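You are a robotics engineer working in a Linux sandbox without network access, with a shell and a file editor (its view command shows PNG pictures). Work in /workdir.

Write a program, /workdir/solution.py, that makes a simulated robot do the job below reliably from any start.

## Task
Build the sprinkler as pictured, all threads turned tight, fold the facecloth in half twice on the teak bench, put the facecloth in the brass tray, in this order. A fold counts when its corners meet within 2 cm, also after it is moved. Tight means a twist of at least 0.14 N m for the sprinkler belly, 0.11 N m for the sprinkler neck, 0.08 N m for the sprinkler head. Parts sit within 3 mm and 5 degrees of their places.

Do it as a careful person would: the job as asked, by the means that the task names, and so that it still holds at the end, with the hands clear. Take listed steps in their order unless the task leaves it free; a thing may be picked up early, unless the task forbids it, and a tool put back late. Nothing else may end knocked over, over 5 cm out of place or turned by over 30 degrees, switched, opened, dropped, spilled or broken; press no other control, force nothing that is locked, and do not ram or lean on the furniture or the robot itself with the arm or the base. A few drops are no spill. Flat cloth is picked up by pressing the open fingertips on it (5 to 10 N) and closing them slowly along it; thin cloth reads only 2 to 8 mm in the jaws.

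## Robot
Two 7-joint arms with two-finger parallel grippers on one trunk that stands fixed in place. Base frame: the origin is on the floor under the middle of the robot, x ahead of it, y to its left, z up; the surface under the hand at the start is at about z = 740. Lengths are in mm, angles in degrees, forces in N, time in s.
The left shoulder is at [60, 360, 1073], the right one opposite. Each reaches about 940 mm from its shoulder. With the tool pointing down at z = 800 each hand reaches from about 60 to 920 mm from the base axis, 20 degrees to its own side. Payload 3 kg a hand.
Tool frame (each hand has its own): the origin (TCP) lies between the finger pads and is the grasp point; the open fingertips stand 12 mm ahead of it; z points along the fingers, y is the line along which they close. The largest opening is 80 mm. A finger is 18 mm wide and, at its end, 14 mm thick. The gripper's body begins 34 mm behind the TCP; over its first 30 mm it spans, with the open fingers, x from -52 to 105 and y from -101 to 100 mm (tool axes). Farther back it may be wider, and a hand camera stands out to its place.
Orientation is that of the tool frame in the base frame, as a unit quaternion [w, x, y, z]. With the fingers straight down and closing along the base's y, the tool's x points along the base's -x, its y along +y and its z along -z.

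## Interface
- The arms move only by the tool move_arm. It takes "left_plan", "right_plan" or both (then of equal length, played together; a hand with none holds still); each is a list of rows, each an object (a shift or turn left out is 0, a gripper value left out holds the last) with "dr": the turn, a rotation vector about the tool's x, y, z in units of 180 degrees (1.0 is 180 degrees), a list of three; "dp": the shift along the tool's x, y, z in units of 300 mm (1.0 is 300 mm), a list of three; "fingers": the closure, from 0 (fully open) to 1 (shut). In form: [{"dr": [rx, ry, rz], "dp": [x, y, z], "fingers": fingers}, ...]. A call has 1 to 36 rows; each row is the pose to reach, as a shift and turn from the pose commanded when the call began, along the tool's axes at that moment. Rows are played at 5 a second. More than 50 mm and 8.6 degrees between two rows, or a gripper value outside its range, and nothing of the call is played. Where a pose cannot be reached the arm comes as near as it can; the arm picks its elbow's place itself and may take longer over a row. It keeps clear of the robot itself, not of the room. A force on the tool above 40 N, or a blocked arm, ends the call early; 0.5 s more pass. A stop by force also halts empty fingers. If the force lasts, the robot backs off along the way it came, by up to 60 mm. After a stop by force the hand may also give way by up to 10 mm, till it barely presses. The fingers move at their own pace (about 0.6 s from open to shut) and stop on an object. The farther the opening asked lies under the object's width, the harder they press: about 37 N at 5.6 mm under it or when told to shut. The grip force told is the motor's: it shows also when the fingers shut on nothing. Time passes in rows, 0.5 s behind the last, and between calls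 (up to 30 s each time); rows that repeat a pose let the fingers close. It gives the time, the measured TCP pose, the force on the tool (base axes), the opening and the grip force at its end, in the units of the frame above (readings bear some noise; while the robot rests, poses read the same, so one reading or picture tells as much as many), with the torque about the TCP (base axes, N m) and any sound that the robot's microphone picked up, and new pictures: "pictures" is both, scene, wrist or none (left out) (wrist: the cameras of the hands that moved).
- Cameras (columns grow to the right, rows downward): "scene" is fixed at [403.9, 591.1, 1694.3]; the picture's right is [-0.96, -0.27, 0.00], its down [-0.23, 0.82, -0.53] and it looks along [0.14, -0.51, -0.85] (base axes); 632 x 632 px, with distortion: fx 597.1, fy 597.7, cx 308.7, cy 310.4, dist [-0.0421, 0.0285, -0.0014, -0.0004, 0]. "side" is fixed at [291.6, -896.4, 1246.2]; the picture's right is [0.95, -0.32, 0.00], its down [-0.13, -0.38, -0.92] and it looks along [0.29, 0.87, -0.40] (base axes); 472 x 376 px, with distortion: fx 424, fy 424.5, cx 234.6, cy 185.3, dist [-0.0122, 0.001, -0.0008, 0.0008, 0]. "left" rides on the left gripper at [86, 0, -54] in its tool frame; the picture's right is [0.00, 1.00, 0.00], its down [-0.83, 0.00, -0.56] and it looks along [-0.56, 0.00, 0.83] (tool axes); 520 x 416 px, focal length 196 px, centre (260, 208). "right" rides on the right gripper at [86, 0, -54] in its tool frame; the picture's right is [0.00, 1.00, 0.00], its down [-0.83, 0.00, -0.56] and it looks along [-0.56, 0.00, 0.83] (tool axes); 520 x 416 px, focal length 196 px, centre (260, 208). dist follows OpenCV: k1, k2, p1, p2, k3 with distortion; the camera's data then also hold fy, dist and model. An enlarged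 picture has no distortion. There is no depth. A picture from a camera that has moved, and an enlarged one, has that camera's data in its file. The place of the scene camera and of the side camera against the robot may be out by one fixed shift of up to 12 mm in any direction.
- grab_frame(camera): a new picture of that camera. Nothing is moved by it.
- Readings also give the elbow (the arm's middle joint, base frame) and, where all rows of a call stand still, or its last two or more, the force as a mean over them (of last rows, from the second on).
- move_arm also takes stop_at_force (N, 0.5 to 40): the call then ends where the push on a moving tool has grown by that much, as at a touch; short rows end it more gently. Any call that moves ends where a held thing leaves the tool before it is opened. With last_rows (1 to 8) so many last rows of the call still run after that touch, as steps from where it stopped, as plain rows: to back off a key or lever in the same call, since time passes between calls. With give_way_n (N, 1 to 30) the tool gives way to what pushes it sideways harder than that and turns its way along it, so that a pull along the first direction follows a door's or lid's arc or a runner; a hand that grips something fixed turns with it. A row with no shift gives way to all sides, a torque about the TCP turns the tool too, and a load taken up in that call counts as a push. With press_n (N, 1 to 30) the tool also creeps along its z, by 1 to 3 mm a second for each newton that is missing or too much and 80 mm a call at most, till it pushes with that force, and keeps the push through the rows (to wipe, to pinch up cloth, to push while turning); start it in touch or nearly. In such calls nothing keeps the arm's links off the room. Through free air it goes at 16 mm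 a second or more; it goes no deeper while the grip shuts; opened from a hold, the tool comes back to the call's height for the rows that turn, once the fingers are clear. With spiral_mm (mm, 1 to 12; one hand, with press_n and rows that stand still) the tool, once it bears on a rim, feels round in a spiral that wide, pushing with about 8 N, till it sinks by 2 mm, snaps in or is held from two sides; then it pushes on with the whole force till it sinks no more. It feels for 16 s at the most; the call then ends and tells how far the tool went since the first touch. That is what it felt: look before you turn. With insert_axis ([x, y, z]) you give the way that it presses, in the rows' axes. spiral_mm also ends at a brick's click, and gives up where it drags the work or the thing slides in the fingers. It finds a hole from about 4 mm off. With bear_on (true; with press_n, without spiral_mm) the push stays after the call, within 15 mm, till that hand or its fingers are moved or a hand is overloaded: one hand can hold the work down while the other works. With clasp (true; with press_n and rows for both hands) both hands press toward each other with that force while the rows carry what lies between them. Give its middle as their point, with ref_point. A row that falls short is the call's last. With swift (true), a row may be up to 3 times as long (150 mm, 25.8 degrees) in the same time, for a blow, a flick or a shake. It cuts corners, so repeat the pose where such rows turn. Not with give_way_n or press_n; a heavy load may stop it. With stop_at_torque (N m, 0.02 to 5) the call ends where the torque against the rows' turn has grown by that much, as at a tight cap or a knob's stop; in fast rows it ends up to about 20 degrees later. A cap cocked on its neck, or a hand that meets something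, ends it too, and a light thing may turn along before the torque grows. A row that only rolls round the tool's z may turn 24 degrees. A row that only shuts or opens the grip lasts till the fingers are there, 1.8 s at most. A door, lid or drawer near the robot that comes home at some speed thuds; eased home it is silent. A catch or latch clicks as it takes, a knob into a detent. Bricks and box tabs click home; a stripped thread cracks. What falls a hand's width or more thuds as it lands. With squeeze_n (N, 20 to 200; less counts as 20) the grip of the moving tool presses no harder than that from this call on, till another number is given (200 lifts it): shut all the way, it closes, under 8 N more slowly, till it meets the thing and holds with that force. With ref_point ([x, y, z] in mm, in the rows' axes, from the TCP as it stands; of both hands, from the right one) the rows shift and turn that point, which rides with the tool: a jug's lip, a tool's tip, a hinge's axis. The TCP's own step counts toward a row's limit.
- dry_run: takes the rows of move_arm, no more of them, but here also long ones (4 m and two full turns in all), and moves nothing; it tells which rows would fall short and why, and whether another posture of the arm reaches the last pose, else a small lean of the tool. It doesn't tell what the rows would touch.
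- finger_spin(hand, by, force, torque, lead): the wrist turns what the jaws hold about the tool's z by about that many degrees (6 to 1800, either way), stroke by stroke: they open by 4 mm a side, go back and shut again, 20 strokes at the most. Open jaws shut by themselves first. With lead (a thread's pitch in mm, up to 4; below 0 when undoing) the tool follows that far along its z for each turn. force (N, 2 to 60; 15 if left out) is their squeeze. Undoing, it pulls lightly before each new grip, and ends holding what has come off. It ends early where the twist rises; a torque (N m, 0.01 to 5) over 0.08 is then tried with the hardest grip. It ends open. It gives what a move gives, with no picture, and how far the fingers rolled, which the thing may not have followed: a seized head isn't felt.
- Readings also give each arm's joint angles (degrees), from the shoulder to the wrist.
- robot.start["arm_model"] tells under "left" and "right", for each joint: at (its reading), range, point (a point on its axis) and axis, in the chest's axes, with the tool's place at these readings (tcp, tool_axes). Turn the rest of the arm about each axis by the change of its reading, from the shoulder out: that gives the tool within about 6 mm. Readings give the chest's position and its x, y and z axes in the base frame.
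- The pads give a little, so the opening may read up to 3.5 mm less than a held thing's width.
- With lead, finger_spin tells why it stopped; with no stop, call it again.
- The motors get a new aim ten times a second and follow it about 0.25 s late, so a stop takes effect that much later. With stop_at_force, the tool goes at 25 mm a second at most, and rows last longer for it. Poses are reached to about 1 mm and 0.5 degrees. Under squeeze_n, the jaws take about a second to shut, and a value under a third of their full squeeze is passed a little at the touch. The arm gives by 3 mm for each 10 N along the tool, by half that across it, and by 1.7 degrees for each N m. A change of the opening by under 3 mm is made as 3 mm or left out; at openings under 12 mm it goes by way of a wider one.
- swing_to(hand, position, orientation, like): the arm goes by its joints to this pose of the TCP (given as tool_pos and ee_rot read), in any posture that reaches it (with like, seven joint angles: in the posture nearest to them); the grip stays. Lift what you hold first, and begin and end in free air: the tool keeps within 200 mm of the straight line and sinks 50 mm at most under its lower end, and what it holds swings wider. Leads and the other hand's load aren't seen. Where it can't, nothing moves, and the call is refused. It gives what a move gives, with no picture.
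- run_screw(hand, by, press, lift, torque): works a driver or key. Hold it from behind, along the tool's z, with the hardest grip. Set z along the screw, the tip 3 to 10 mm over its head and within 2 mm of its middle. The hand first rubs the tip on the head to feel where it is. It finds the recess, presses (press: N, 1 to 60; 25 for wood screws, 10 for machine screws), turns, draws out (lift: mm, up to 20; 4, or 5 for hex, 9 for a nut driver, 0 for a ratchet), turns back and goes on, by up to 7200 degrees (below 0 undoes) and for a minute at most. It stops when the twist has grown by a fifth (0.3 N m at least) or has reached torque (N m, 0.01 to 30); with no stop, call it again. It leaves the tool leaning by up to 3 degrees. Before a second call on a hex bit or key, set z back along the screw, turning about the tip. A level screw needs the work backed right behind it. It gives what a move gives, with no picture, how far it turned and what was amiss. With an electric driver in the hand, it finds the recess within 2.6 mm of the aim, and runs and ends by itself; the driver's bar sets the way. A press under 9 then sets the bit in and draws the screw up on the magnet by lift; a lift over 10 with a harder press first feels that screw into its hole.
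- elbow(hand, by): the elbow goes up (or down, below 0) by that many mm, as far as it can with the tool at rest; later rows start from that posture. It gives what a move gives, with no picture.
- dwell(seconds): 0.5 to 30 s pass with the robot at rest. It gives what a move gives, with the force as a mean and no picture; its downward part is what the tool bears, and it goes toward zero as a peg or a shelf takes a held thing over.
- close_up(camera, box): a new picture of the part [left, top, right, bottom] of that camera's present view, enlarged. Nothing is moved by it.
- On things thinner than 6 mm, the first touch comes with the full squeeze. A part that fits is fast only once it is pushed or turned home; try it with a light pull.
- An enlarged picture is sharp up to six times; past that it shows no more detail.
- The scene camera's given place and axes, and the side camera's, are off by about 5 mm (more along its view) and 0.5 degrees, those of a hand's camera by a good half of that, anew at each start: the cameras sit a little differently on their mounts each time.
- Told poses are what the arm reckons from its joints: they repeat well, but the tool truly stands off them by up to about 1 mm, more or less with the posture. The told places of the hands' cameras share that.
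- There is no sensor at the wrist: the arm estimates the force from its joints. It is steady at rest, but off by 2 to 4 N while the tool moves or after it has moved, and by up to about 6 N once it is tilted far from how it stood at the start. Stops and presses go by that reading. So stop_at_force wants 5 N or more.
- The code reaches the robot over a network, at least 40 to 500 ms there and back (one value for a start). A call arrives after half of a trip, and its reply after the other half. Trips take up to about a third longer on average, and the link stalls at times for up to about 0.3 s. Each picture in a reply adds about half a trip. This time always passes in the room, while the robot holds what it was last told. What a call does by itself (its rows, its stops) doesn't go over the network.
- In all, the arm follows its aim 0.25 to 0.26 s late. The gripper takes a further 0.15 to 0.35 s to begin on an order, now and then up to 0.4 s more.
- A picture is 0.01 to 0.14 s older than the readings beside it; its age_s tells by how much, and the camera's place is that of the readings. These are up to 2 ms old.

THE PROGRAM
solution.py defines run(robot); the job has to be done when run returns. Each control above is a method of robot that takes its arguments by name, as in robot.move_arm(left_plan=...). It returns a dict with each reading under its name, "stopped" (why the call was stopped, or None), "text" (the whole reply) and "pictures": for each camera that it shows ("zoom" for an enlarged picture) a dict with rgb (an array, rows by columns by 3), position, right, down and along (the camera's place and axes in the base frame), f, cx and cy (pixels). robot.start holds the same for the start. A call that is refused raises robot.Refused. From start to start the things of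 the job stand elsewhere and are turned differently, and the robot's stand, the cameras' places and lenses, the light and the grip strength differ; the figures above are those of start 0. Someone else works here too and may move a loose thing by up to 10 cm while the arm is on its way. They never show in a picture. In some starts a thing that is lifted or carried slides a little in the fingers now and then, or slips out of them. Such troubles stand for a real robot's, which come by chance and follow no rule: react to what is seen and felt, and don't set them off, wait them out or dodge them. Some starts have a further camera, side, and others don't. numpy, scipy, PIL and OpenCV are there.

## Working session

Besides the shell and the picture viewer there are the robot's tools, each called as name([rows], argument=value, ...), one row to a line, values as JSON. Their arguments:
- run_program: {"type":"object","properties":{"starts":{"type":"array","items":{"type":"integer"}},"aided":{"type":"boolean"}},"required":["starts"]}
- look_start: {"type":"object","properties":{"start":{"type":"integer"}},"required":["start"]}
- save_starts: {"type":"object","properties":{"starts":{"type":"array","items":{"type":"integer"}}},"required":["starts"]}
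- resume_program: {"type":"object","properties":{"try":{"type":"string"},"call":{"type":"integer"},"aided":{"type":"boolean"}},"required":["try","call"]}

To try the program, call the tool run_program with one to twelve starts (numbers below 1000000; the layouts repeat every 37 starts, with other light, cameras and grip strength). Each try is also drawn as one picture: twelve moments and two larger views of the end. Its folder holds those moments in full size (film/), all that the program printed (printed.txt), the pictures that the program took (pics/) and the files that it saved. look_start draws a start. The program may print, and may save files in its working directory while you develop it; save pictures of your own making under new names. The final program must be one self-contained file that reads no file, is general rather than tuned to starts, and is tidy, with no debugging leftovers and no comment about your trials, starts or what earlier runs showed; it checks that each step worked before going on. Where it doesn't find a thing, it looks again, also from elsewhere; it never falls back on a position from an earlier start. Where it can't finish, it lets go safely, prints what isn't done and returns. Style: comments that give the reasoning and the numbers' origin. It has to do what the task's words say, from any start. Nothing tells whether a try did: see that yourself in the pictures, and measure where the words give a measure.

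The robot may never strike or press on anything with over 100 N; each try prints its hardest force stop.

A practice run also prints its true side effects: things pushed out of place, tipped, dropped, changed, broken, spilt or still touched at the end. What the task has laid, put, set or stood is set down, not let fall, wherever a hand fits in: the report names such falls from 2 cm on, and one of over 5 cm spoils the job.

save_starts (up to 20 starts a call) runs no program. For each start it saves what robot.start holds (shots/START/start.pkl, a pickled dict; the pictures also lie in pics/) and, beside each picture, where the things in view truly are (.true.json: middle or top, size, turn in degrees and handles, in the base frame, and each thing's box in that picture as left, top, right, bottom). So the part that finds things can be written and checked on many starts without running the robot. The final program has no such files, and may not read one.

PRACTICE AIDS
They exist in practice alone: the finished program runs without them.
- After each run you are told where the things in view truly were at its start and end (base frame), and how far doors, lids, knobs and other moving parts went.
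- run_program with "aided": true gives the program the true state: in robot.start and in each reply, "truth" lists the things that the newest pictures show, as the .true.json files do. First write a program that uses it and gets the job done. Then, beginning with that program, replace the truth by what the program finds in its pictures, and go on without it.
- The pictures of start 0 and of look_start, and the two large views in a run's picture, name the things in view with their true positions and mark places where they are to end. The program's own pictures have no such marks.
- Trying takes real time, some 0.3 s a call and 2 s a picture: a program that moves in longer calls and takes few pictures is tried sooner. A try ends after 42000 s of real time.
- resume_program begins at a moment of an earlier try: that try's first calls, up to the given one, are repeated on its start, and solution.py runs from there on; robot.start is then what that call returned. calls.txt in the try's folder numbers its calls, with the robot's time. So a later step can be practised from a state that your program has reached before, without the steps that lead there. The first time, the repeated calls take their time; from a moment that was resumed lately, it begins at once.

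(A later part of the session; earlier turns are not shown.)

```bash
cd /workdir && cat src/75_fold.py
```

```text
# ---------------------------------------------------------------- folding the facecloth
# Every pinch is made at a corner that lies flat on the bench. Drawn along by one corner, the cloth
# trails the opposite one. Spread between those two and laid down, it shows the other two. Spread
# by a long edge and laid down, it has the other long edge straight; taken up by that, it is laid
# down again and folded back on itself. The right hand alone makes the second fold.
PARK = {hand: pose_at(SHOULDER[hand] + [530, 0, 20]) for hand in HANDS}
STRIP_YAW, TRAIL_YAW = -20.0, -35.0  # slanted, so that the right arm reaches past the left hand
REACH = (350.0, 770.0)  # from shoulder to wrist, with 30 mm to spare at the elbow's two ends
# A pinch: the jaws' opening, how far in from the edge it is made, its tilt and push, and the
# widths that the jaws then read. The inner finger stands on the cloth; the tilt brings the outer
# one down beside it, where it pushes the edges of all layers up. With both fingers on the cloth
# and close together, only the top layer is gathered.
Pinch = namedtuple('Pinch', 'opening inset tilt push least most')
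TOPMOST = Pinch(40, 0, 0, 7, 1.5, 30)
LOOSE = Pinch(50, 21, 3, 8, 3.3, 28)
SINGLE = Pinch(44, 18, 3, 8, 3.3, 9)
FROM_CORNER = 14.0  # along the edge; the 18 mm finger then stands fully on the cloth
NEAR_FINGER, FAR_FINGER = 1, -1  # of the right hand, as it stands across the folded cloth
MOST_SPREAD = 17.5  # between the corners: the task's 20 mm, less the error of measuring
ATTEMPTS = 16  # how limp cloth falls is partly chance, and a fresh start harms nothing


class Scoop:
    """A grasp of all layers at the end of the folded cloth that does not shift them on each other.

    The inner fingertip stands still on the pile. The outer finger slides along the bench and turns
    the end up against it; to keep that finger down, the hand tilts as the jaws begin to close.
    """
    ACROSS = 24.0  # from the open edge: the nearer to the corners, the better they stay together

    def __init__(self, layers, opening, push, least, most):
        self.push = push
        self.least, self.most = least, most  # what the jaws then read
        self.pile = 4 * layers + 0.5  # a layer is about 4 mm thick under a finger
        self.inset = opening - 5  # of the inner fingertip; the outer one starts beside the edge
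        self.openings = np.linspace(opening, self.pile + 0.5, int((opening - self.pile - 0.5) / 3.5) + 1)
        self.tilts = np.degrees(np.arcsin(self.pile / (np.maximum(self.openings, 0.6 * opening) + 14)))

    def pose(self, edge, along, height, finger, step=-1, tilt=None):
        """The pose that has this fingertip there at a step of the closing, tilted as then or as given."""
        pose = pose_at((0, 0, 0), edge.yaw + 90, 0, finger * (self.tilts[step] if tilt is None else tilt))
        tip = axes_of(pose) @ [0, finger * self.openings[step] / 2, 12]
        return shifted(pose, edge.at(along, self.ACROSS, height) - tip)

    def poses(self, edge, along, height, finger, tilt=None):
        return np.array([self.pose(edge, along, height, finger, step, tilt) for step in range(len(self.openings))])


# A layer reads about 3.7 mm in the jaws, and up to half as much again if it is doubled there.
# A fingertip that is pushed away from the robot judders on the bench unless it bears lightly.
DOUBLE, FOURFOLD = Scoop(2, 50, 10, 5.5, 14), Scoop(4, 78, 4.5, 11, 24)
LOOKOUT = np.array([450.0, 400.0, 1090.0])  # from here the left camera sees over the sprinkler to the pad
ELBOW_OUT = [-79, 47, 92, 137, -60, 71, -18]  # a posture of the right arm, over the pad


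def leaned(hand, pose, least=0, level=False):
    """The pose, leant toward the shoulder, or away from it, as far as the arm needs to reach it.

    If the fingertips are to stay level with each other, it is leant about their line only.
    """
    away = heading(arm_heading(hand, pose) - pose[3])
    way = np.r_[0, 0, 0, 0, -np.sign(away[0]), 0] if level else np.r_[0, 0, 0, 0, -away[0], away[1]]
    leans = sorted(range(-20, 26 if level else 32, 2), key=lambda lean: abs(lean - least))
    leanings = [pose + lean * way for lean in leans]
    stretches = np.array([norm(backed(leaning, WRIST_BACK)[:3] - SHOULDER[hand]) for leaning in leanings])
    return leanings[np.abs(stretches - stretches.clip(*REACH)).argmin()]


class Folder:
    """Folds the facecloth twice between the tray and the bench's right end, and lays it in the tray."""

    def __init__(self, arms, eyes, room):
        self.arms, self.eyes, self.room = arms, eyes, room
        self.front, self.end = room.layout.front, room.layout.wall - BENCH_LENGTH
        self.calibrated = False
        self.attempt = 0
        self.free_corner = (np.zeros(3), np.inf)  # about where, and within what, a single corner lies
        self.hang = np.ones(2)  # how far the cloth hangs from each hand, as a share of what it should

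    def fold(self):
        """Returns whether the cloth lies folded in the tray. After a mishap it starts afresh."""
        for self.attempt in range(ATTEMPTS):
            try:
                self.put_in_tray(self.fold_across(self.fold_lengthwise(self.spread_out())))
                probe('done', (self, None))
                return True
            except Mishap as mishap:
                print(f'Facecloth: {mishap}.')
        return False

    def spread_out(self):
        """Gets the cloth from any state to hang from both hands by a long edge. Returns their span."""
        self.let_go()
        if not self.calibrated:
            self.calibrate()
        self.find_tray()
        for _ in range(3):
            if self.draw_out():
                break
        else:
            raise Mishap('no corner came free')
        self.take_diagonal()
        return self.take_long_edge()

    def holds(self, hand):
        return TOPMOST.least < self.arms.width(hand) < TOPMOST.most - 2

    def go(self, hand, pose, opening=None):
        travel(self.arms, self.room, hand, pose, opening)

    def calibrate(self):
        """Measures how the right camera sits on its hand, with the sprinkler as the mark."""
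        stack = self.room.parts['foot']
        spot = at_height(stack.centre + [-60, -260, 0], 1060)
        views = []
        for turn in (-25, 25):
            self.go('right', pose_at(spot, bearing(stack.centre - spot) + turn), WIDE_OPEN)
            views.append(self.eyes.closer('right', stack.envelope(18)))
        mount = np.zeros(6)
        align(views, stack, (0, 0, 0, 0), (12, 8, 6, 4, 3, 2, 1.5, 1, 0.7, 0.7), mount)
        log('  mount right', mount[:3], np.degrees(mount[3:]), edge_support(views, stack))
        if edge_support(views, stack) > SURE:  # else the told place, some 3 mm off, has to do
            self.eyes.mount['right'] = mount
        self.calibrated = True

    def pinch(self, hand, pose, inward, pinch):
        """Presses the open fingertips on the cloth and closes them. Returns whether they hold it.

        `pose` stands on the cloth's edge; `inward` is the bearing from there into the cloth.
        """
        arms, inward = self.arms, heading(inward)
        side = np.sign(axes_of(pose)[:, 1] @ inward)
        pose = at_height(pose, BENCH + 16) + np.r_[pinch.inset * inward, 0, 0, side * pinch.tilt]
        pose = leaned(hand, pose, level=True)
        # The tray is light: a finger that hooks its rim would drag it away.
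        tips = pose[:3] + np.linspace(-1, 1, 9)[:, None] * (pinch.opening / 2 + 14) * inward
        check(np.abs(self.room.layout.tray.outside(tips)).min() > 12, "it lies too near the tray's rim")
        arms.move(hand, at_height(pose, BENCH + 80), opening=pinch.opening)
        arms.feel(hand, shifted(pose, UP * pinch.opening / 2 * np.sin(np.radians(pinch.tilt))))
        arms.grip([hand], pinch.opening, press_n=pinch.push)
        for _ in range(3):  # a fold that shifts between the jaws ends the call early
            width = min(arms.width(hand), pinch.opening)
            openings = np.r_[np.linspace(width, 0, int(width / 5) + 1), [0] * 4]
            if arms.play({hand: [{'fingers': closure(opening)} for opening in openings]}, press_n=pinch.push):
                break
        log('  pinched', hand, pinch.opening, 'z', arms.pose(hand)[2] - BENCH, 'w', arms.width(hand), 'lean', pose[4])
        if pinch.least < arms.width(hand) < pinch.most:
            return True
        self.release([hand], pinch.opening)
        return False

    def release(self, hands, opening):
        """Opens the jaws slowly, and rises slowly till the cloth has slid off the fingers."""
        arms = self.arms
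        arms.open_slowly(hands, opening, 7)
        arms.glide({hand: [shifted(arms.pose(hand), UP * rise) for rise in (35, 110)] for hand in hands}, stride=15)

    def let_go(self):
        """Sets down what the hands hold, and parks the left one."""
        arms = self.arms
        self.hang[:] = 1
        holding = [hand for hand in HANDS if self.holds(hand)]
        if holding:
            arms.glide({hand: [at_height(arms.pose(hand), min(arms.pose(hand)[2], BENCH + 60))] for hand in holding},
                       stride=15)
            self.release(holding, 48)
        for hand, aside in (('right', -60), ('left', 60)):  # up and apart, as far as they get
            pose = shifted(arms.pose(hand), [0, aside * (arms.pose(hand)[2] < 1000), 0])
            arms.glide({hand: [leaned(hand, at_height(pose, max(pose[2], BENCH + 200)))]})
        self.park_left()

    def park_left(self):
        # Dodging the right arm, the left elbow may have sunk; drawn back so, it would meet the wall.
        self.arms.raise_elbow('left')
        self.go('left', PARK['left'], WIDE_OPEN)
        straighten(self.arms, self.room, 'left', 25)

    def strip_edge(self):
        """Where the open edge of the first fold is to lie: as far left as the tray lets it."""
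        start = np.array([max(self.front + 75, 395), 0, 0])  # nearer, the right arm is too bent
        edge = Edge(start, start + heading(STRIP_YAW))
        past = ((self.room.layout.tray.corners() - edge.start) @ edge.axes[1]).max() + 42
        start = edge.start + [0, past / edge.axes[1, 1], 0]
        return Edge(start, start + CLOTH_LONG * edge.axes[0])

    def trail_line(self):
        """The line that the cloth is drawn along: its sides then stay off the tray."""
        edge = self.strip_edge()
        start = edge.at(0, 45 + max(110 - self.room.layout.tray.outside(edge.at(0, 45)), 0))
        return Edge(start, start + 420 * heading(TRAIL_YAW))

    def corner_near(self, hand, spot, reach, ways):
        square = Oblong(spot, 0, (2 * reach + 80,) * 2)
        chart = Chart(spot - reach - 45, spot + reach + 45, 1.5)
        return find_corner(self.eyes.closer(hand, square.corners()), chart,
                           norm(chart.points(BENCH) - spot) < reach, ways)

    def take_corner(self, hand, corner, yaws):
        """Pinches a corner, closing square to one of its edges. Returns it, or None.

        Of the four yaws that do so, each try takes the one nearest to its entry in `yaws`.
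        """
        for wished in yaws:
            yaw = wished + (corner.way + 90 - wished) % 90 - 45
            self.arms.move(hand, leaned(hand, pose_at(corner.tip + UP * 100, yaw), level=True), opening=WIDE_OPEN)
            corner = self.corner_near(hand, corner.tip, 30, corner.way + np.arange(-21, 22, 3))
            probe('corner', corner)
            if corner.clear < 0.5:
                return None
            inward, along = sorted(corner.way + np.array([135, 225]), key=lambda way: abs(heading(way) @ heading(yaw)))
            yaw += (inward - yaw) % 180 - 90
            if self.pinch(hand, pose_at(corner.tip + FROM_CORNER * heading(along), yaw), inward, LOOSE):
                return corner
        return None

    def find_heap(self):
        """Looks at the cloth from above. Returns the picture, a chart, and on that the cloth and
        the places where the jaws can come down."""
        straighten(self.arms, self.room, 'right', 25)  # drawing the cloth out winds it up by much
        aside = heading(137 * self.attempt) * min(15 * self.attempt, 30)
        self.go('right', pose_at(np.array([self.front + 300, self.end + 230, 1100]) + aside, pitch=15), WIDE_OPEN)
        view = self.eyes.whole('right')
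        chart = Chart((self.front - 40, self.end - 150), (self.front + 640, self.end + 720), 1.5)
        points = chart.points(BENCH)
        heap = largest_patch(chart.draw([view], pink_measure, BENCH + 10) > 0.2)
        check(heap.sum() > 3000, 'the cloth was not seen')
        # The jaws must come down within reach, on the bench or in the tray, not astride its rim.
        out = norm(points - at_height(SHOULDER['right'], BENCH))
        level = np.abs(self.room.layout.tray.outside(points)) > 40
        return view, chart, heap, level & (points[..., 0] > self.front + 25) & (290 < out) & (out < 800)

    def pick_up(self):
        """Lifts the cloth by a corner, and returns that; or else by its top layer, so that it falls open."""
        view, chart, heap, level = self.find_heap()
        points = chart.points(BENCH)
        (spot, reach), self.free_corner = self.free_corner, (np.zeros(3), 0)
        if spot is None:  # the end that trailed
            spot = points[heap][(points[heap] @ heading(TRAIL_YAW)).argmin()]
        near_pink = ndimage.distance_transform_edt(~heap) * chart.step < 45  # the hem is not pink
        corner = find_corner(view, chart, level & near_pink & (norm(points - spot) < reach),
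                             range(-180, 180, 6), white=0.5 * np.isinf(reach))
        log('  heap', heap.sum(), corner.tip, corner.way, corner.clear, 'reach', reach)
        if corner.clear > 0.6:
            # With its camera outside the corner, the hand has its body over the least cloth.
            yaw = np.clip(wrap(corner.way + 180 - 45) + 45, -40, 130)
            self.go('right', leaned('right', pose_at(corner.tip + UP * 170, yaw)))
            corner = self.take_corner('right', corner, (yaw, yaw + 90 * np.sign(45.5 - yaw)))
        else:
            corner = None
        if not corner:
            self.take_top_layer(chart, heap, level)
        # Rising over the heap's middle takes the cloth up without dragging it about.
        pose = self.arms.pose('right')
        over = [leaned('right', pose_at(at_height((points[heap].mean(0) + pose[:3]) / 2, z), pose[3]))
                for z in (1000, 1180, 1260)]
        self.arms.move('right', *over, stride=25)
        return corner

    def take_top_layer(self, chart, heap, level):
        points, depth = chart.points(BENCH), ndimage.distance_transform_edt(heap) * level * chart.step
        check(depth.max() > 8, 'it lay out of reach')
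        # Held off its middle, the cloth hangs with one corner lower than the rest.
        inner = points[depth >= min(32, 0.8 * depth.max())]
        for k, opening in enumerate((40, 40, 50, 60)):
            spot = inner[(inner @ heading(TRAIL_YAW + 180 + 40 * ((self.attempt + k + 1) % 3 - 1))).argmax()]
< truncated lines 268-338 >
...ne
        arms.move('right', leaned('right', pose_at(line.at(255, -20, 170), 180)), opening=WIDE_OPEN)
        corner = self.corner_near('right', line.at(300, -60), 100, line.yaw + 80 + np.arange(-35, 36, 5))
        stripe = stripe_shown(self.eyes.whole('right'), corner)
        log('  third', (corner.tip - line.start) @ line.axes.T, corner.way - line.yaw - 80, corner.clear, 'stripe', stripe)
        probe('third', line)
        check(corner.clear > 0.6, 'no third corner was seen')
        if stripe < 0.03:
            # The other half would hook over the edge. Hung by that half's corner, it falls the other way.
            self.free_corner = (line.at(120, -30), 90)
            raise Mishap('its halves fell the wrong way round')
        check(self.take_corner('right', corner, (165, 165, 120)), 'the pinches missed the third corner')
        arms.move('right', leaned('right', shifted(arms.pose('right'), UP * 80)), stride=20)
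        edge = self.strip_edge()
        self.carry_both(edge, min(self.span(), 330), (40, 330))
        taut = not arms.glide(self.both(edge, 410, (40, 330)), stride=1.5, stop_at_force=6)
        log('  stretched', taut, self.span(), [arms.width(hand) for hand in HANDS])
        probe('stretched', edge)
        check(taut and self.span() > 320, 'the hands did not hold a long edge')
        return self.span() - 8

    def find_tail(self, least_clear=0.945, slack=12):
        """The trailing edge, or None if it is not straight; and how clear its two corners are.

        A corner that is tucked under is blunt, and it makes the edge shorter.
        """
        edge = self.strip_edge()
        near, far = [self.corner_near(hand, edge.at(along + 10, 25), 75, edge.yaw + way + np.arange(-30, 31, 3))
                     for hand, along, way in (('left', 0, 135), ('right', CLOTH_LONG, 45))]
        tail, clear = Edge(near.tip, far.tip), np.array([near.clear, far.clear])
        log('  tail', (near.tip - edge.start) @ edge.axes.T, (far.tip - edge.start) @ edge.axes.T, tail.length,
            near.way - tail.yaw - 135, far.way - tail.yaw - 45, near.clear, far.clear, 'hang', self.hang)
        probe('tail', tail)
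        return tail if clear.min() > least_clear and abs(tail.length - CLOTH_LONG) < slack else None, clear

    def lay_tail(self, span):
        """Draws the hanging cloth down to the right till its lower edge lies straight. Returns that."""
        edge = self.strip_edge()
        for _ in range(5):
            # Set down steeply, the edge would tuck under; so it touches at a slant and is drawn on.
            self.carry_both(edge, span, (-25, 305), (-25, 288), stride=15)
            drawn = 115 + 25 * (self.hang.min() < 1)  # a lower hand must go farther to draw as much
            self.carry_both(edge, span, (0, 268), (60, 246), (drawn, 205), (drawn + 15, 130), stride=25)
            tail, clear = self.find_tail()
            if tail:
                return tail
            check(clear.max() > 0.65, 'it hung in a tangle')
            self.carry_both(edge, span, (80, 230), (20, 305))
            # Where the jaws have gathered more cloth, the corner hangs higher and touches too late.
            self.hang[clear.argmin()] -= 0.11
        raise Mishap('its edge did not come to lie straight')

    def change_edges(self, span):
        """Lets the held edge go and takes the cloth up by the straight one. Returns the new span."""
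        arms, edge = self.arms, self.strip_edge()
        # Let go this far out, the upper part falls clear of the edge.
        self.carry_both(edge, span, (195, 100), (200, 55))
        self.release(HANDS, SINGLE.opening)
        self.hang[:] = 1
        arms.raise_elbow('right')  # sunk inward, it would bar the left hand's way up
        for _ in range(4):
            arms.move_all(self.both(edge, CLOTH_LONG - 2 * FROM_CORNER, (90, 160)))
            tail = self.find_tail(0.9, 15)[0]
            check(tail, 'its edge did not stay straight')
            span = tail.length - 2 * FROM_CORNER
            arms.move_all(self.both(tail, span, (0, 100)))
            if self.pinch('left', pose_at(tail.at(FROM_CORNER, 0), tail.yaw), tail.yaw - 90, SINGLE):
                if self.pinch('right', pose_at(tail.at(FROM_CORNER + span, 0), tail.yaw + 180), tail.yaw - 90, SINGLE):
                    self.carry_both(tail, span - 2, (45, 60), (70, 200), (15, 305))
                    return span - 2
                self.release(['left'], SINGLE.opening)
        raise Mishap('the pinches missed its corners')

    def fold_lengthwise(self, span):
        """Lays one long edge on the other. Returns the lower one."""
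        self.lay_tail(span)
        for _ in range(4):  # only pinches made on a straight edge hold the cloth truly enough
            span = self.change_edges(span)
            tail = self.lay_tail(span)
            if self.hang.min() == 1 and abs(tail.yaw - STRIP_YAW) < 2.5:
                break
        else:
            raise Mishap('it did not hang evenly')
        # Let go slack and just over the lower layer, the pinched rim flips out beyond the jaws, by
        # 22 mm at the left hand and 41 mm at the right. In the second fold the upper layer has the
        # shorter way round, by pi times the layers' distance; half of that is put at the near end.
        aim = Edge(tail.at(-10, 22), tail.at(tail.length - 10, 41))
        self.carry_both(aim, span - 8, (25, 65), (0, 38), (0, 26), stride=10)
        probe('laid', tail)
        self.release(HANDS, SINGLE.opening)
        self.arms.move('left', leaned('left', pose_at(tail.at(FROM_CORNER, -170, 280), tail.yaw), 10))
        self.park_left()
        return tail

    def inspect(self, edge, layers, floor=0.0, wider=15):
        """Looks straight down on the folded cloth. Returns its open edge, if the layers match.

        `wider` is how much too wide it may be at its near end, where the four corners come to lie.
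        """
        length, width = 2 * CLOTH_LONG / layers, CLOTH_SHORT / 2
        over = edge.at(length / 4 + 100, width / 2, 190)
        self.arms.move('right', pose_at(over, edge.yaw + 90, 10), opening=WIDE_OPEN)
        view = self.eyes.closer('right', edge.at([-40, length + 40], [[-40], [width + 40]]).reshape(-1, 3))
        corners = measure_piece(view, edge, length, width, floor + layers * CLOTH_THICK)
        lengths, widths = corners[[1, 3], 0] - corners[[0, 2], 0], corners[2:, 1] - corners[:2, 1]
        # A layer that lies off its place makes the outline longer or wider by about as much.
        check(np.abs(lengths - length).max() < 20 and np.abs(widths - width).max() < 15 and widths[0] < width + wider,
              'its layers did not match')
        return Edge(edge.at(*corners[0]), edge.at(*corners[1]))

    def check_corners(self, pad, floor, *known):
        """Measures how far apart the four corners lie, with any whose places are known.

        From above, the outline shows the corners that jut out. From low over the pad, the top
        layer's corner stands out beyond the others; two such lines of sight cross at it.
        """
        views = []
        for *station, pitch in ((200, 25, 110, -20), (70, 140, 110, -20), (0, 0, 250, 10)):
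            pose = pose_at(pad.at(*station), pad.yaw + 110, pitch)
            self.arms.move('right', leaned('right', pose), opening=WIDE_OPEN)
            views.append(self.eyes.closer('right', pad.at([-35, 35], [[-35], [35]], floor + 15).reshape(-1, 3)))
        jutting = find_tips(views[2], pad, floor + 2 * CLOTH_THICK, (18, 45, 72))
        sights = [find_tips(view, pad, floor + 5 * CLOTH_THICK, way) - view.place for view, way in zip(views, (25, 65))]
        share = np.linalg.solve(np.transpose(sights)[:2], (views[1].place - views[0].place)[:2])[0]
        corners = np.array([*known, *jutting, views[0].place + share * sights[0]])
        spread = spatial.distance.pdist(corners[:, :2]).max()
        log('  corners', ((corners - pad.start) @ pad.axes.T).round(), spread, 'pad', pad.start, pad.yaw, floor)
        probe('corners', pad)
        check(spread < MOST_SPREAD, f'its corners lay {spread:.0f} mm apart')

    def scoop_up(self, scoop, edge, along, finger):
        """Scoops with the inner fingertip this far along an edge."""
        arms, poses = self.arms, scoop.poses(edge, along, scoop.pile, finger)
        arms.move('right', shifted(poses[0], UP * 60), opening=scoop.openings[0])
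        arms.feel('right', shifted(poses[0], UP))
        for push in np.geomspace(scoop.push, 2, 3):  # if a judder stops the call, it goes on more lightly
            step = np.abs(scoop.openings - arms.width('right')).argmin()
            arms.grip(['right'], scoop.openings[step], press_n=push)
            poses[:, 2] += arms.pose('right')[2] - poses[step, 2]
            rows = arms.rows('right', np.vstack([poses[step], poses[step:], poses[[-1] * 4]]))
            # The jaws are slower than the arm, so their orders run a row ahead.
            openings = np.r_[scoop.openings[step + 1:], scoop.pile - 3.5, scoop.pile - 7.5, [0] * 4]
            rows = [{**row, 'fingers': closure(opening)} for row, opening in zip(rows, openings)]
            if arms.play({'right': rows}, press_n=push):
                break
        log('  pinched right', scoop.openings[0], 'z', poses[0][2] - BENCH, arms.pose('right')[2] - poses[-1][2], 'w', arms.width('right'), 'q6', arms.joints('right')[5])
        probe('scooped', edge)
        if not scoop.least < arms.width('right') < scoop.most:
            self.let_down(scoop, scoop.poses(edge, along, scoop.pile + 5, finger))
            raise Mishap('the scoop missed a layer')

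    def let_down(self, scoop, poses):
        """Goes through the poses of a scoop backward, which lays the end flat again, and rises."""
        arms, poses = self.arms, poses[::-1]
        arms.move('right', poses[0], stride=12)
        rows = arms.rows('right', np.vstack([poses[:1], poses, poses[-1:]]))
        openings = np.r_[scoop.openings[-2::-1], [scoop.openings[0]] * 3]
        arms.play({'right': [{**row, 'fingers': closure(opening)} for row, opening in zip(rows, openings)]})
        arms.move('right', shifted(poses[-1], UP * 35), pose_at(poses[-1][:3] + UP * 100, poses[-1][3]), stride=15)

    def fold_across(self, strip):
        """Lays the strip's far end on its near end. Returns the open edge of the pad."""
        outline = self.inspect(strip, 2)
        overhang = (strip.start - outline.at(outline.length, 0)) @ strip.axes[1]
        check(overhang < 14, 'its upper layer lay askew')
        self.arms.swing('right', ELBOW_OUT)
        self.scoop_up(DOUBLE, strip, strip.length - DOUBLE.inset, NEAR_FINGER)
        # The end goes over in an arch, a little lower than would pull at the fold.
        self.arms.move('right', DOUBLE.pose(strip, strip.length - DOUBLE.inset - 15, 48, NEAR_FINGER),
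                       DOUBLE.pose(strip, strip.length / 2, 138, FAR_FINGER, tilt=0), stride=12)
        probe('arch', strip)
        # What the upper layer overhangs at the far end is shared out between the two sides.
        pad = Edge(*strip.at([0, CLOTH_LONG / 2], 0.6 * overhang - 5))
        self.arms.move('right', DOUBLE.pose(pad, 62, 63, FAR_FINGER, tilt=0), stride=12)
        check(self.holds('right'), 'it slipped from the hand')
        # The jaws hold the last 32 mm, and open just over the four layers.
        self.let_down(DOUBLE, DOUBLE.poses(pad, 32, 22, FAR_FINGER, tilt=0))
        pad = self.inspect(pad, 4)
        self.check_corners(pad, 0, strip.at(2, 3))  # the lowest corner is drawn that far in
        return pad

    def find_tray(self):
        layout = self.room.layout
        self.go('right', pose_at(at_height(layout.tray.centre, 1060) + [0, -80, 0], 70), WIDE_OPEN)
        layout.tray = find_tray([self.eyes.whole('right')])
        probe('tray', layout.tray)
        return layout.tray

    def put_in_tray(self, pad):
        """Takes the pad by its open end, which keeps the corners together, and lays it in the tray."""
        tray, floor, inset = self.find_tray(), TRAY_FLOOR - BENCH, FOURFOLD.inset
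        self.go('left', pose_at(LOOKOUT, bearing(pad.start - LOOKOUT)), WIDE_OPEN)
        self.go('right', pose_at(pad.at(150, 70, 190), pad.yaw + 90))
        # This near the shoulder the forearm would line up with the fingers, and the wrist lose a joint.
        self.arms.swing('right', ELBOW_OUT)
        log('  swung', self.arms.joints('right'), self.arms.pose('right'))
        pad = self.inspect(pad, 4)
        self.scoop_up(FOURFOLD, pad, inset, FAR_FINGER)

        def carry(edge, *stations, stride):
            self.arms.move('right', *[FOURFOLD.pose(edge, *station, FAR_FINGER) for station in stations], stride=stride)
            check(self.holds('right'), 'it slipped from the hand')

        # The far corner hangs 180 mm under the jaws; the pad is peeled off and laid on at a slant.
        carry(pad, (inset + 12, 55), (130, 137), stride=12)
        # The jaws' width does not tell if the lowest layer was missed; it would still lie there.
        view = self.eyes.closer('left', pad.at([-80, 150], [[-50], [110]]).reshape(-1, 3))
        left = sample(np.float32(cloth_measure(view)), view.project(pad.at(*np.mgrid[30:75, 10:36], CLOTH_THICK))) > 0
        log('  left behind', left.mean())
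        probe('lifted', pad)
        check(left.mean() < 0.25, 'the scoop missed the lowest layer')
        carry(pad, (163, 182), (183, 222), stride=12)
        start = tray.centre + np.array([-pad.length, CLOTH_SHORT / 2]) / 2 @ tray.axes
        # Held off its middle, the pad hangs askew, and lands turned to the left by 9 degrees.
        line = Edge(start, start + heading(tray.yaw - 9))
        carry(line, (233, 242), (233, 212), stride=25)
        carry(line, (223, 182), (173, 142), stride=15)
        carry(line, (inset + 40, floor + 75), stride=12)
        # Tilted the other way, the jaws let the lowest layer fall open before it touches the floor.
        self.let_down(FOURFOLD, FOURFOLD.poses(line, inset + 5, floor + FOURFOLD.pile + 14, FAR_FINGER, -22))
        pad = self.inspect(Edge(start, start + tray.axes[0]), 4, floor)
        self.pat_corners(pad, floor)
        pad = self.inspect(pad, 4, floor, wider=7.5)
        self.check_corners(pad, floor)
        outline = pad.at([0, pad.length], [[0], [CLOTH_SHORT / 2]])
        check(self.find_tray().outside(outline).max() < -5, "it lay on the tray's rim")

    def pat_corners(self, pad, floor):
        """Presses the corners down with the shut fingers: the jaws have left them curled up."""
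        arms, pose = self.arms, pose_at(pad.at(FROM_CORNER, FROM_CORNER, floor + 70), pad.yaw + 90)
        arms.move('right', pose, opening=0)
        arms.feel('right', at_height(pose, BENCH + floor + FOURFOLD.pile + 10), stride=4)
        arms.grip(['right'], 0, press_n=6)
        arms.move('right', pose, stride=10)
```

```bash
cd /workdir && sed -n 262,340p src/75_fold.py; cat src/70_cloth.py
```

```text
        points, depth = chart.points(BENCH), ndimage.distance_transform_edt(heap) * level * chart.step
        check(depth.max() > 8, 'it lay out of reach')
        # Held off its middle, the cloth hangs with one corner lower than the rest.
        inner = points[depth >= min(32, 0.8 * depth.max())]
        for k, opening in enumerate((40, 40, 50, 60)):
            spot = inner[(inner @ heading(TRAIL_YAW + 180 + 40 * ((self.attempt + k + 1) % 3 - 1))).argmax()]
            yaw = 70 - 45 * ((self.attempt + k) % 3)
            self.go('right', leaned('right', pose_at(spot + UP * 170, yaw)))
            if self.pinch('right', pose_at(spot, yaw), yaw + 90, TOPMOST._replace(opening=opening)):
                return
        raise Mishap('the pinches missed it')

    def draw_out(self):
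        """Takes the cloth up and draws it down along the trail line. Returns whether it is held by a corner."""
        arms, line = self.arms, self.trail_line()
        corner = self.pick_up()
        # With the held corner pointing the way, the opposite one hangs behind and comes down flat.
        yaw = np.clip(wrap(arms.pose('right')[3] + line.yaw + 10 - corner.way - 40) + 40, -85, 170) if corner else 55
        arms.move('right', pose_at(line.at(-130, 0, 520), yaw), stride=25, turn=6)
        # That corner hangs some 460 mm down. It touches at a slant and is drawn on, lest it tuck under.
        arms.move('right', *[leaned('right', pose_at(line.at(along, 0, height), yaw)) for along, height in (
            (-110, 490), (60, 415), (230, 330), (350, 250), (410, 190))], stride=20)
        check(self.holds('right'), 'it slipped from the hand')
        if not corner:
            arms.move('right', leaned('right', pose_at(line.at(470, 50, 90), yaw)), stride=20)
            probe('drawn', line)
            self.let_go()
            self.free_corner = (None, 45)
        return bool(corner)

    def take_diagonal(self):
        """The left hand takes the corner that trails."""
        arms, line = self.arms, self.trail_line()
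        arms.raise_elbow('right')
        # The left hand comes in low and leaning back, under the right elbow.
        self.go('left', leaned('left', pose_at(line.at(0, -220, 200), line.yaw), 20), WIDE_OPEN)
        arms.move('left', leaned('left', pose_at(line.at(0, -20, 190), line.yaw), 20))
        corner = self.corner_near('left', line.at(70, 30), 150, line.yaw + 180 + np.arange(-70, 71, 5))
        log('  trailing', (corner.tip - line.start) @ line.axes.T, corner.way - line.yaw - 180, corner.clear, 'yaw', arms.pose('right')[3])
        probe('trail', line)
        check(corner.clear > 0.5, 'no corner trailed')
        # It is next taken up by this corner, or dropped afresh, lest one fold lead to another.
        self.free_corner = (corner.tip, 60 * (self.attempt % 3 < 2))
        check(norm((arms.pose('right')[:3] - corner.tip)[:2]) > 335, 'it did not hang by a corner')
        check(self.take_corner('left', corner, (-45, -45, -80)), 'the pinches missed the trailing corner')
        self.free_corner = (corner.tip, 0)

    def both(self, edge, span, *stations, lean_above=190):
        """Ways for both hands, a span apart along an edge, through (across, height) stations."""
        ways = {hand: [] for hand in HANDS}
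        for across, height in stations:
            half = np.sqrt(span ** 2 - np.ptp(height * self.hang) ** 2) / 2
            for hand, side, share in zip(HANDS, (-1, 1), self.hang):
                point = edge.at(edge.length / 2 + side * half, across, height * share)
                pose = pose_at(point, edge.yaw + 90 * (side + 1))
                # Held high, the left hand leans back to keep out of the right arm's way.
                ways[hand].append(leaned(hand, pose, 18 * (hand == 'left' and height > lean_above)))
        return ways

    def span(self):
        return norm((self.arms.pose('left') - self.arms.pose('right'))[:3])

    def carry_both(self, edge, span, *stations, stride=20, **options):
        self.arms.move_all(self.both(edge, span, *stations, **options), stride=stride)
        check(all(map(self.holds, HANDS)), 'it slipped from a hand')

    def take_long_edge(self):
        """Lays the cloth down from its diagonal, changes the right hand to the next corner and
        spreads the long edge that this gives. Returns the hands' span."""
        arms, line = self.arms, self.trail_line()
        span = line.length  # the diagonal less the two pinches; on the bias the cloth stretches easily
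        arms.move('left', leaned('left', shifted(arms.pose('left'), UP * 70), 10), stride=20)
        self.carry_both(line, span, (-40, 300), (-125, 280))
        # The two free corners hang 200 mm under the diagonal, each a third of the way from one end.
        self.carry_both(line, span, (-115, 235), (-50, 205), (35, 165), (100, 110), (110, 55), lean_above=0)
        self.release(['right'], 48)
        straighten(arms, self.room, 'right', 60)  # wound up, the arm would come to meet the left one
        arms.move('right', leaned('right', pose_at(line.at(255, -20, 170), 180)), opening=WIDE_OPEN)
        corner = self.corner_near('right', line.at(300, -60), 100, line.yaw + 80 + np.arange(-35, 36, 5))


# ---------------------------------------------------------------- the facecloth in pictures
CLOTH_LONG, CLOTH_SHORT, CLOTH_THICK = 397.0, 280.0, 5.0  # measured from pictures
HEM_HUE = np.array([-0.22, 0.33])

Corner = namedtuple('Corner', 'tip way clear')  # `way` is the bearing that the tip points along


def cloth_measure(view):
    """Above 0 on the cloth, pink or white; below 0 on teak, brass, the floor and the green table."""
    red, blue = tint(view).transpose(2, 0, 1)
    return np.clip(np.minimum(blue - 0.22 - 0.55 * np.maximum(red + 0.1, 0), red + 0.36) / 0.035, -1, 1)


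def pink_measure(view):
    """Above 0 on the pink alone, even against the red floor; 0 where glare leaves no hue."""
    red, blue = view.hue.transpose(2, 0, 1)
    pink = np.clip(np.minimum(red + blue - 0.28, 2 * blue + 0.25) / 0.12, -1, 1)
    return np.where(view.rgb[..., 0] > 250, np.maximum(pink, 0), pink)


def largest_patch(mask):
    labels = ndimage.label(ndimage.binary_opening(mask, iterations=2))[0]
    return labels == np.bincount(labels.ravel(), minlength=2)[1:].argmax() + 1


def wedge(first, last, size):
    """Weights, on a grid of 1.5 mm, just inside and just outside the angle between two bearings."""
    near = Chart([-45] * 2, [46] * 2, 1.5).points(0.0)
    outside = (near @ np.transpose([heading(first - 90), heading(last + 90)])).max(-1)
    weight = np.abs(outside) * np.exp(-0.5 * ((outside / 3.5) ** 2 + (norm(near) / size) ** 2))
    return [np.float32(part / part.sum()) for part in (weight * (outside < 0), weight * (outside > 0))]


def find_corner(view, chart, allowed, ways, white=0.0):
    """The clearest right angle in the outline of cloth that lies flat on the bench.

    `white` is the weight given to a white hem in the corner: a fold can look like a corner too.
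    """
    level = BENCH + CLOTH_THICK / 2
    drawn = chart.draw([view], cloth_measure, level)
    hem = chart.draw([view], lambda view: likeness(tint(view), HEM_HUE), level)
    corners = []
    for way in ways:
        inner, outer = wedge(way + 135, way + 225, 22)
        clear = cv2.filter2D(drawn, -1, (inner - outer) / 2)
        score = allowed * (clear + white * cv2.filter2D(hem, -1, inner)) / (1 + white / 2)
        i, j = np.unravel_index(score.argmax(), score.shape)
        corners.append(Corner(np.array([chart.x[i], chart.y[j], BENCH]), way, score[i, j]))
    return max(corners, key=lambda corner: corner.clear)


class Edge:
    """A straight edge on the bench, with axes along it, across it to its right, and up."""

    def __init__(self, start, end):
        self.start, self.length = at_height(start, BENCH), norm((end - start)[:2])
        self.yaw = bearing(end - start)
        self.axes = np.array([heading(self.yaw), heading(self.yaw - 90), UP])

    def at(self, along, across, height=0.0):
        return self.start + np.stack(np.broadcast_arrays(along, across, height), -1) @ self.axes


def stripe_shown(view, corner):
    """How much white shows in the middle of the long edge that runs off to a corner's left.

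    The stripe ends there, unless another part of the cloth lies over it.
    """
    edge = Edge(corner.tip, corner.tip + heading(corner.way + 135))
    pixels = view.project(edge.at(*np.mgrid[155:235, -45:-2], CLOTH_THICK))
    return (sample(np.float32(likeness(tint(view), HEM_HUE)), pixels) * view.shows(pixels)).mean()


def find_tips(view, edge, height, ways):
    """Where the cloth round an edge's start juts out farthest, if it does so at this height.

    The ways run from 0 degrees, straight back along the edge, to 90, square off it to its left.
    """
    points = edge.at(*np.mgrid[-50:35:0.5, -50:35:0.5], height)
    pixels = view.project(points)
    cloth = points[largest_patch(sample(np.float32(cloth_measure(view)), pixels) * view.shows(pixels) > 0)]
    check(len(cloth), 'its corners were not seen')
    return cloth[(cloth @ heading(edge.yaw + 180 - np.array(ways)).T).argmax(0)]


def measure_piece(view, edge, length, width, height):
    """The four corners of the folded cloth that lies along an edge, if it fills them and is smooth.

    The corners come as (along, across): both on the edge's own side, then both on the other.
    """
    along, across = np.mgrid[-50:length + 50:1.0, -50:width + 50:1.0]
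    pixels = view.project(edge.at(along, across, height))
    cloth = sample(np.float32(cloth_measure(view)), pixels) * view.shows(pixels) > 0
    # Past the bench's edge the robot's grey foot may show; it has the hem's hue but is darker.
    red = sample(view.rgb[..., 0].copy(), pixels)
    cloth = largest_patch(cloth & (red > 0.62 * np.percentile(red * cloth, 80)))
    check(cloth.sum() > length * width / 2, 'it was not where it had been laid')
    cells = np.c_[along[cloth], across[cloth]]
    corners = []
    for way in np.array([(-1, -1), (1, -1), (-1, 1), (1, 1)]):
        # Each corner is where the two edges near it meet; its very tip may be round.
        outward = cells * way
        near = outward[(outward > outward[outward.sum(1).argmax()] - 45).all(1)]
        corners.append(np.percentile(near, 99, axis=0) * way)
    corners = np.array(corners)
    # Over a smooth top the shading changes by under 3 % in a mm; at a flap's edge, by over 6 %.
    # The white stripe across the cloth's middle is left out.
    shading = np.hypot(*np.gradient(cv2.GaussianBlur(sample(view.light, pixels), (0, 0), 1.5)))
    inside = ndimage.distance_transform_edt(ndimage.binary_fill_holes(cloth)) > 35
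    inside &= np.abs(along - CLOTH_LONG / 2) > 30
    check(inside.any(), 'it had rolled up')
    rough = np.percentile(shading[inside], 99)
    full = len(cells) / max(cv2.contourArea(np.float32(corners[[0, 1, 3, 2]])), 1)
    log('  piece', corners, full, 'L', corners[[1, 3], 0] - corners[[0, 2], 0], 'W', corners[2:, 1] - corners[:2, 1], 'rough', rough * 100)
    probe('piece', edge)
    check(full > 0.93 and rough < 0.045, 'a part of it had turned over')
    return corners
```

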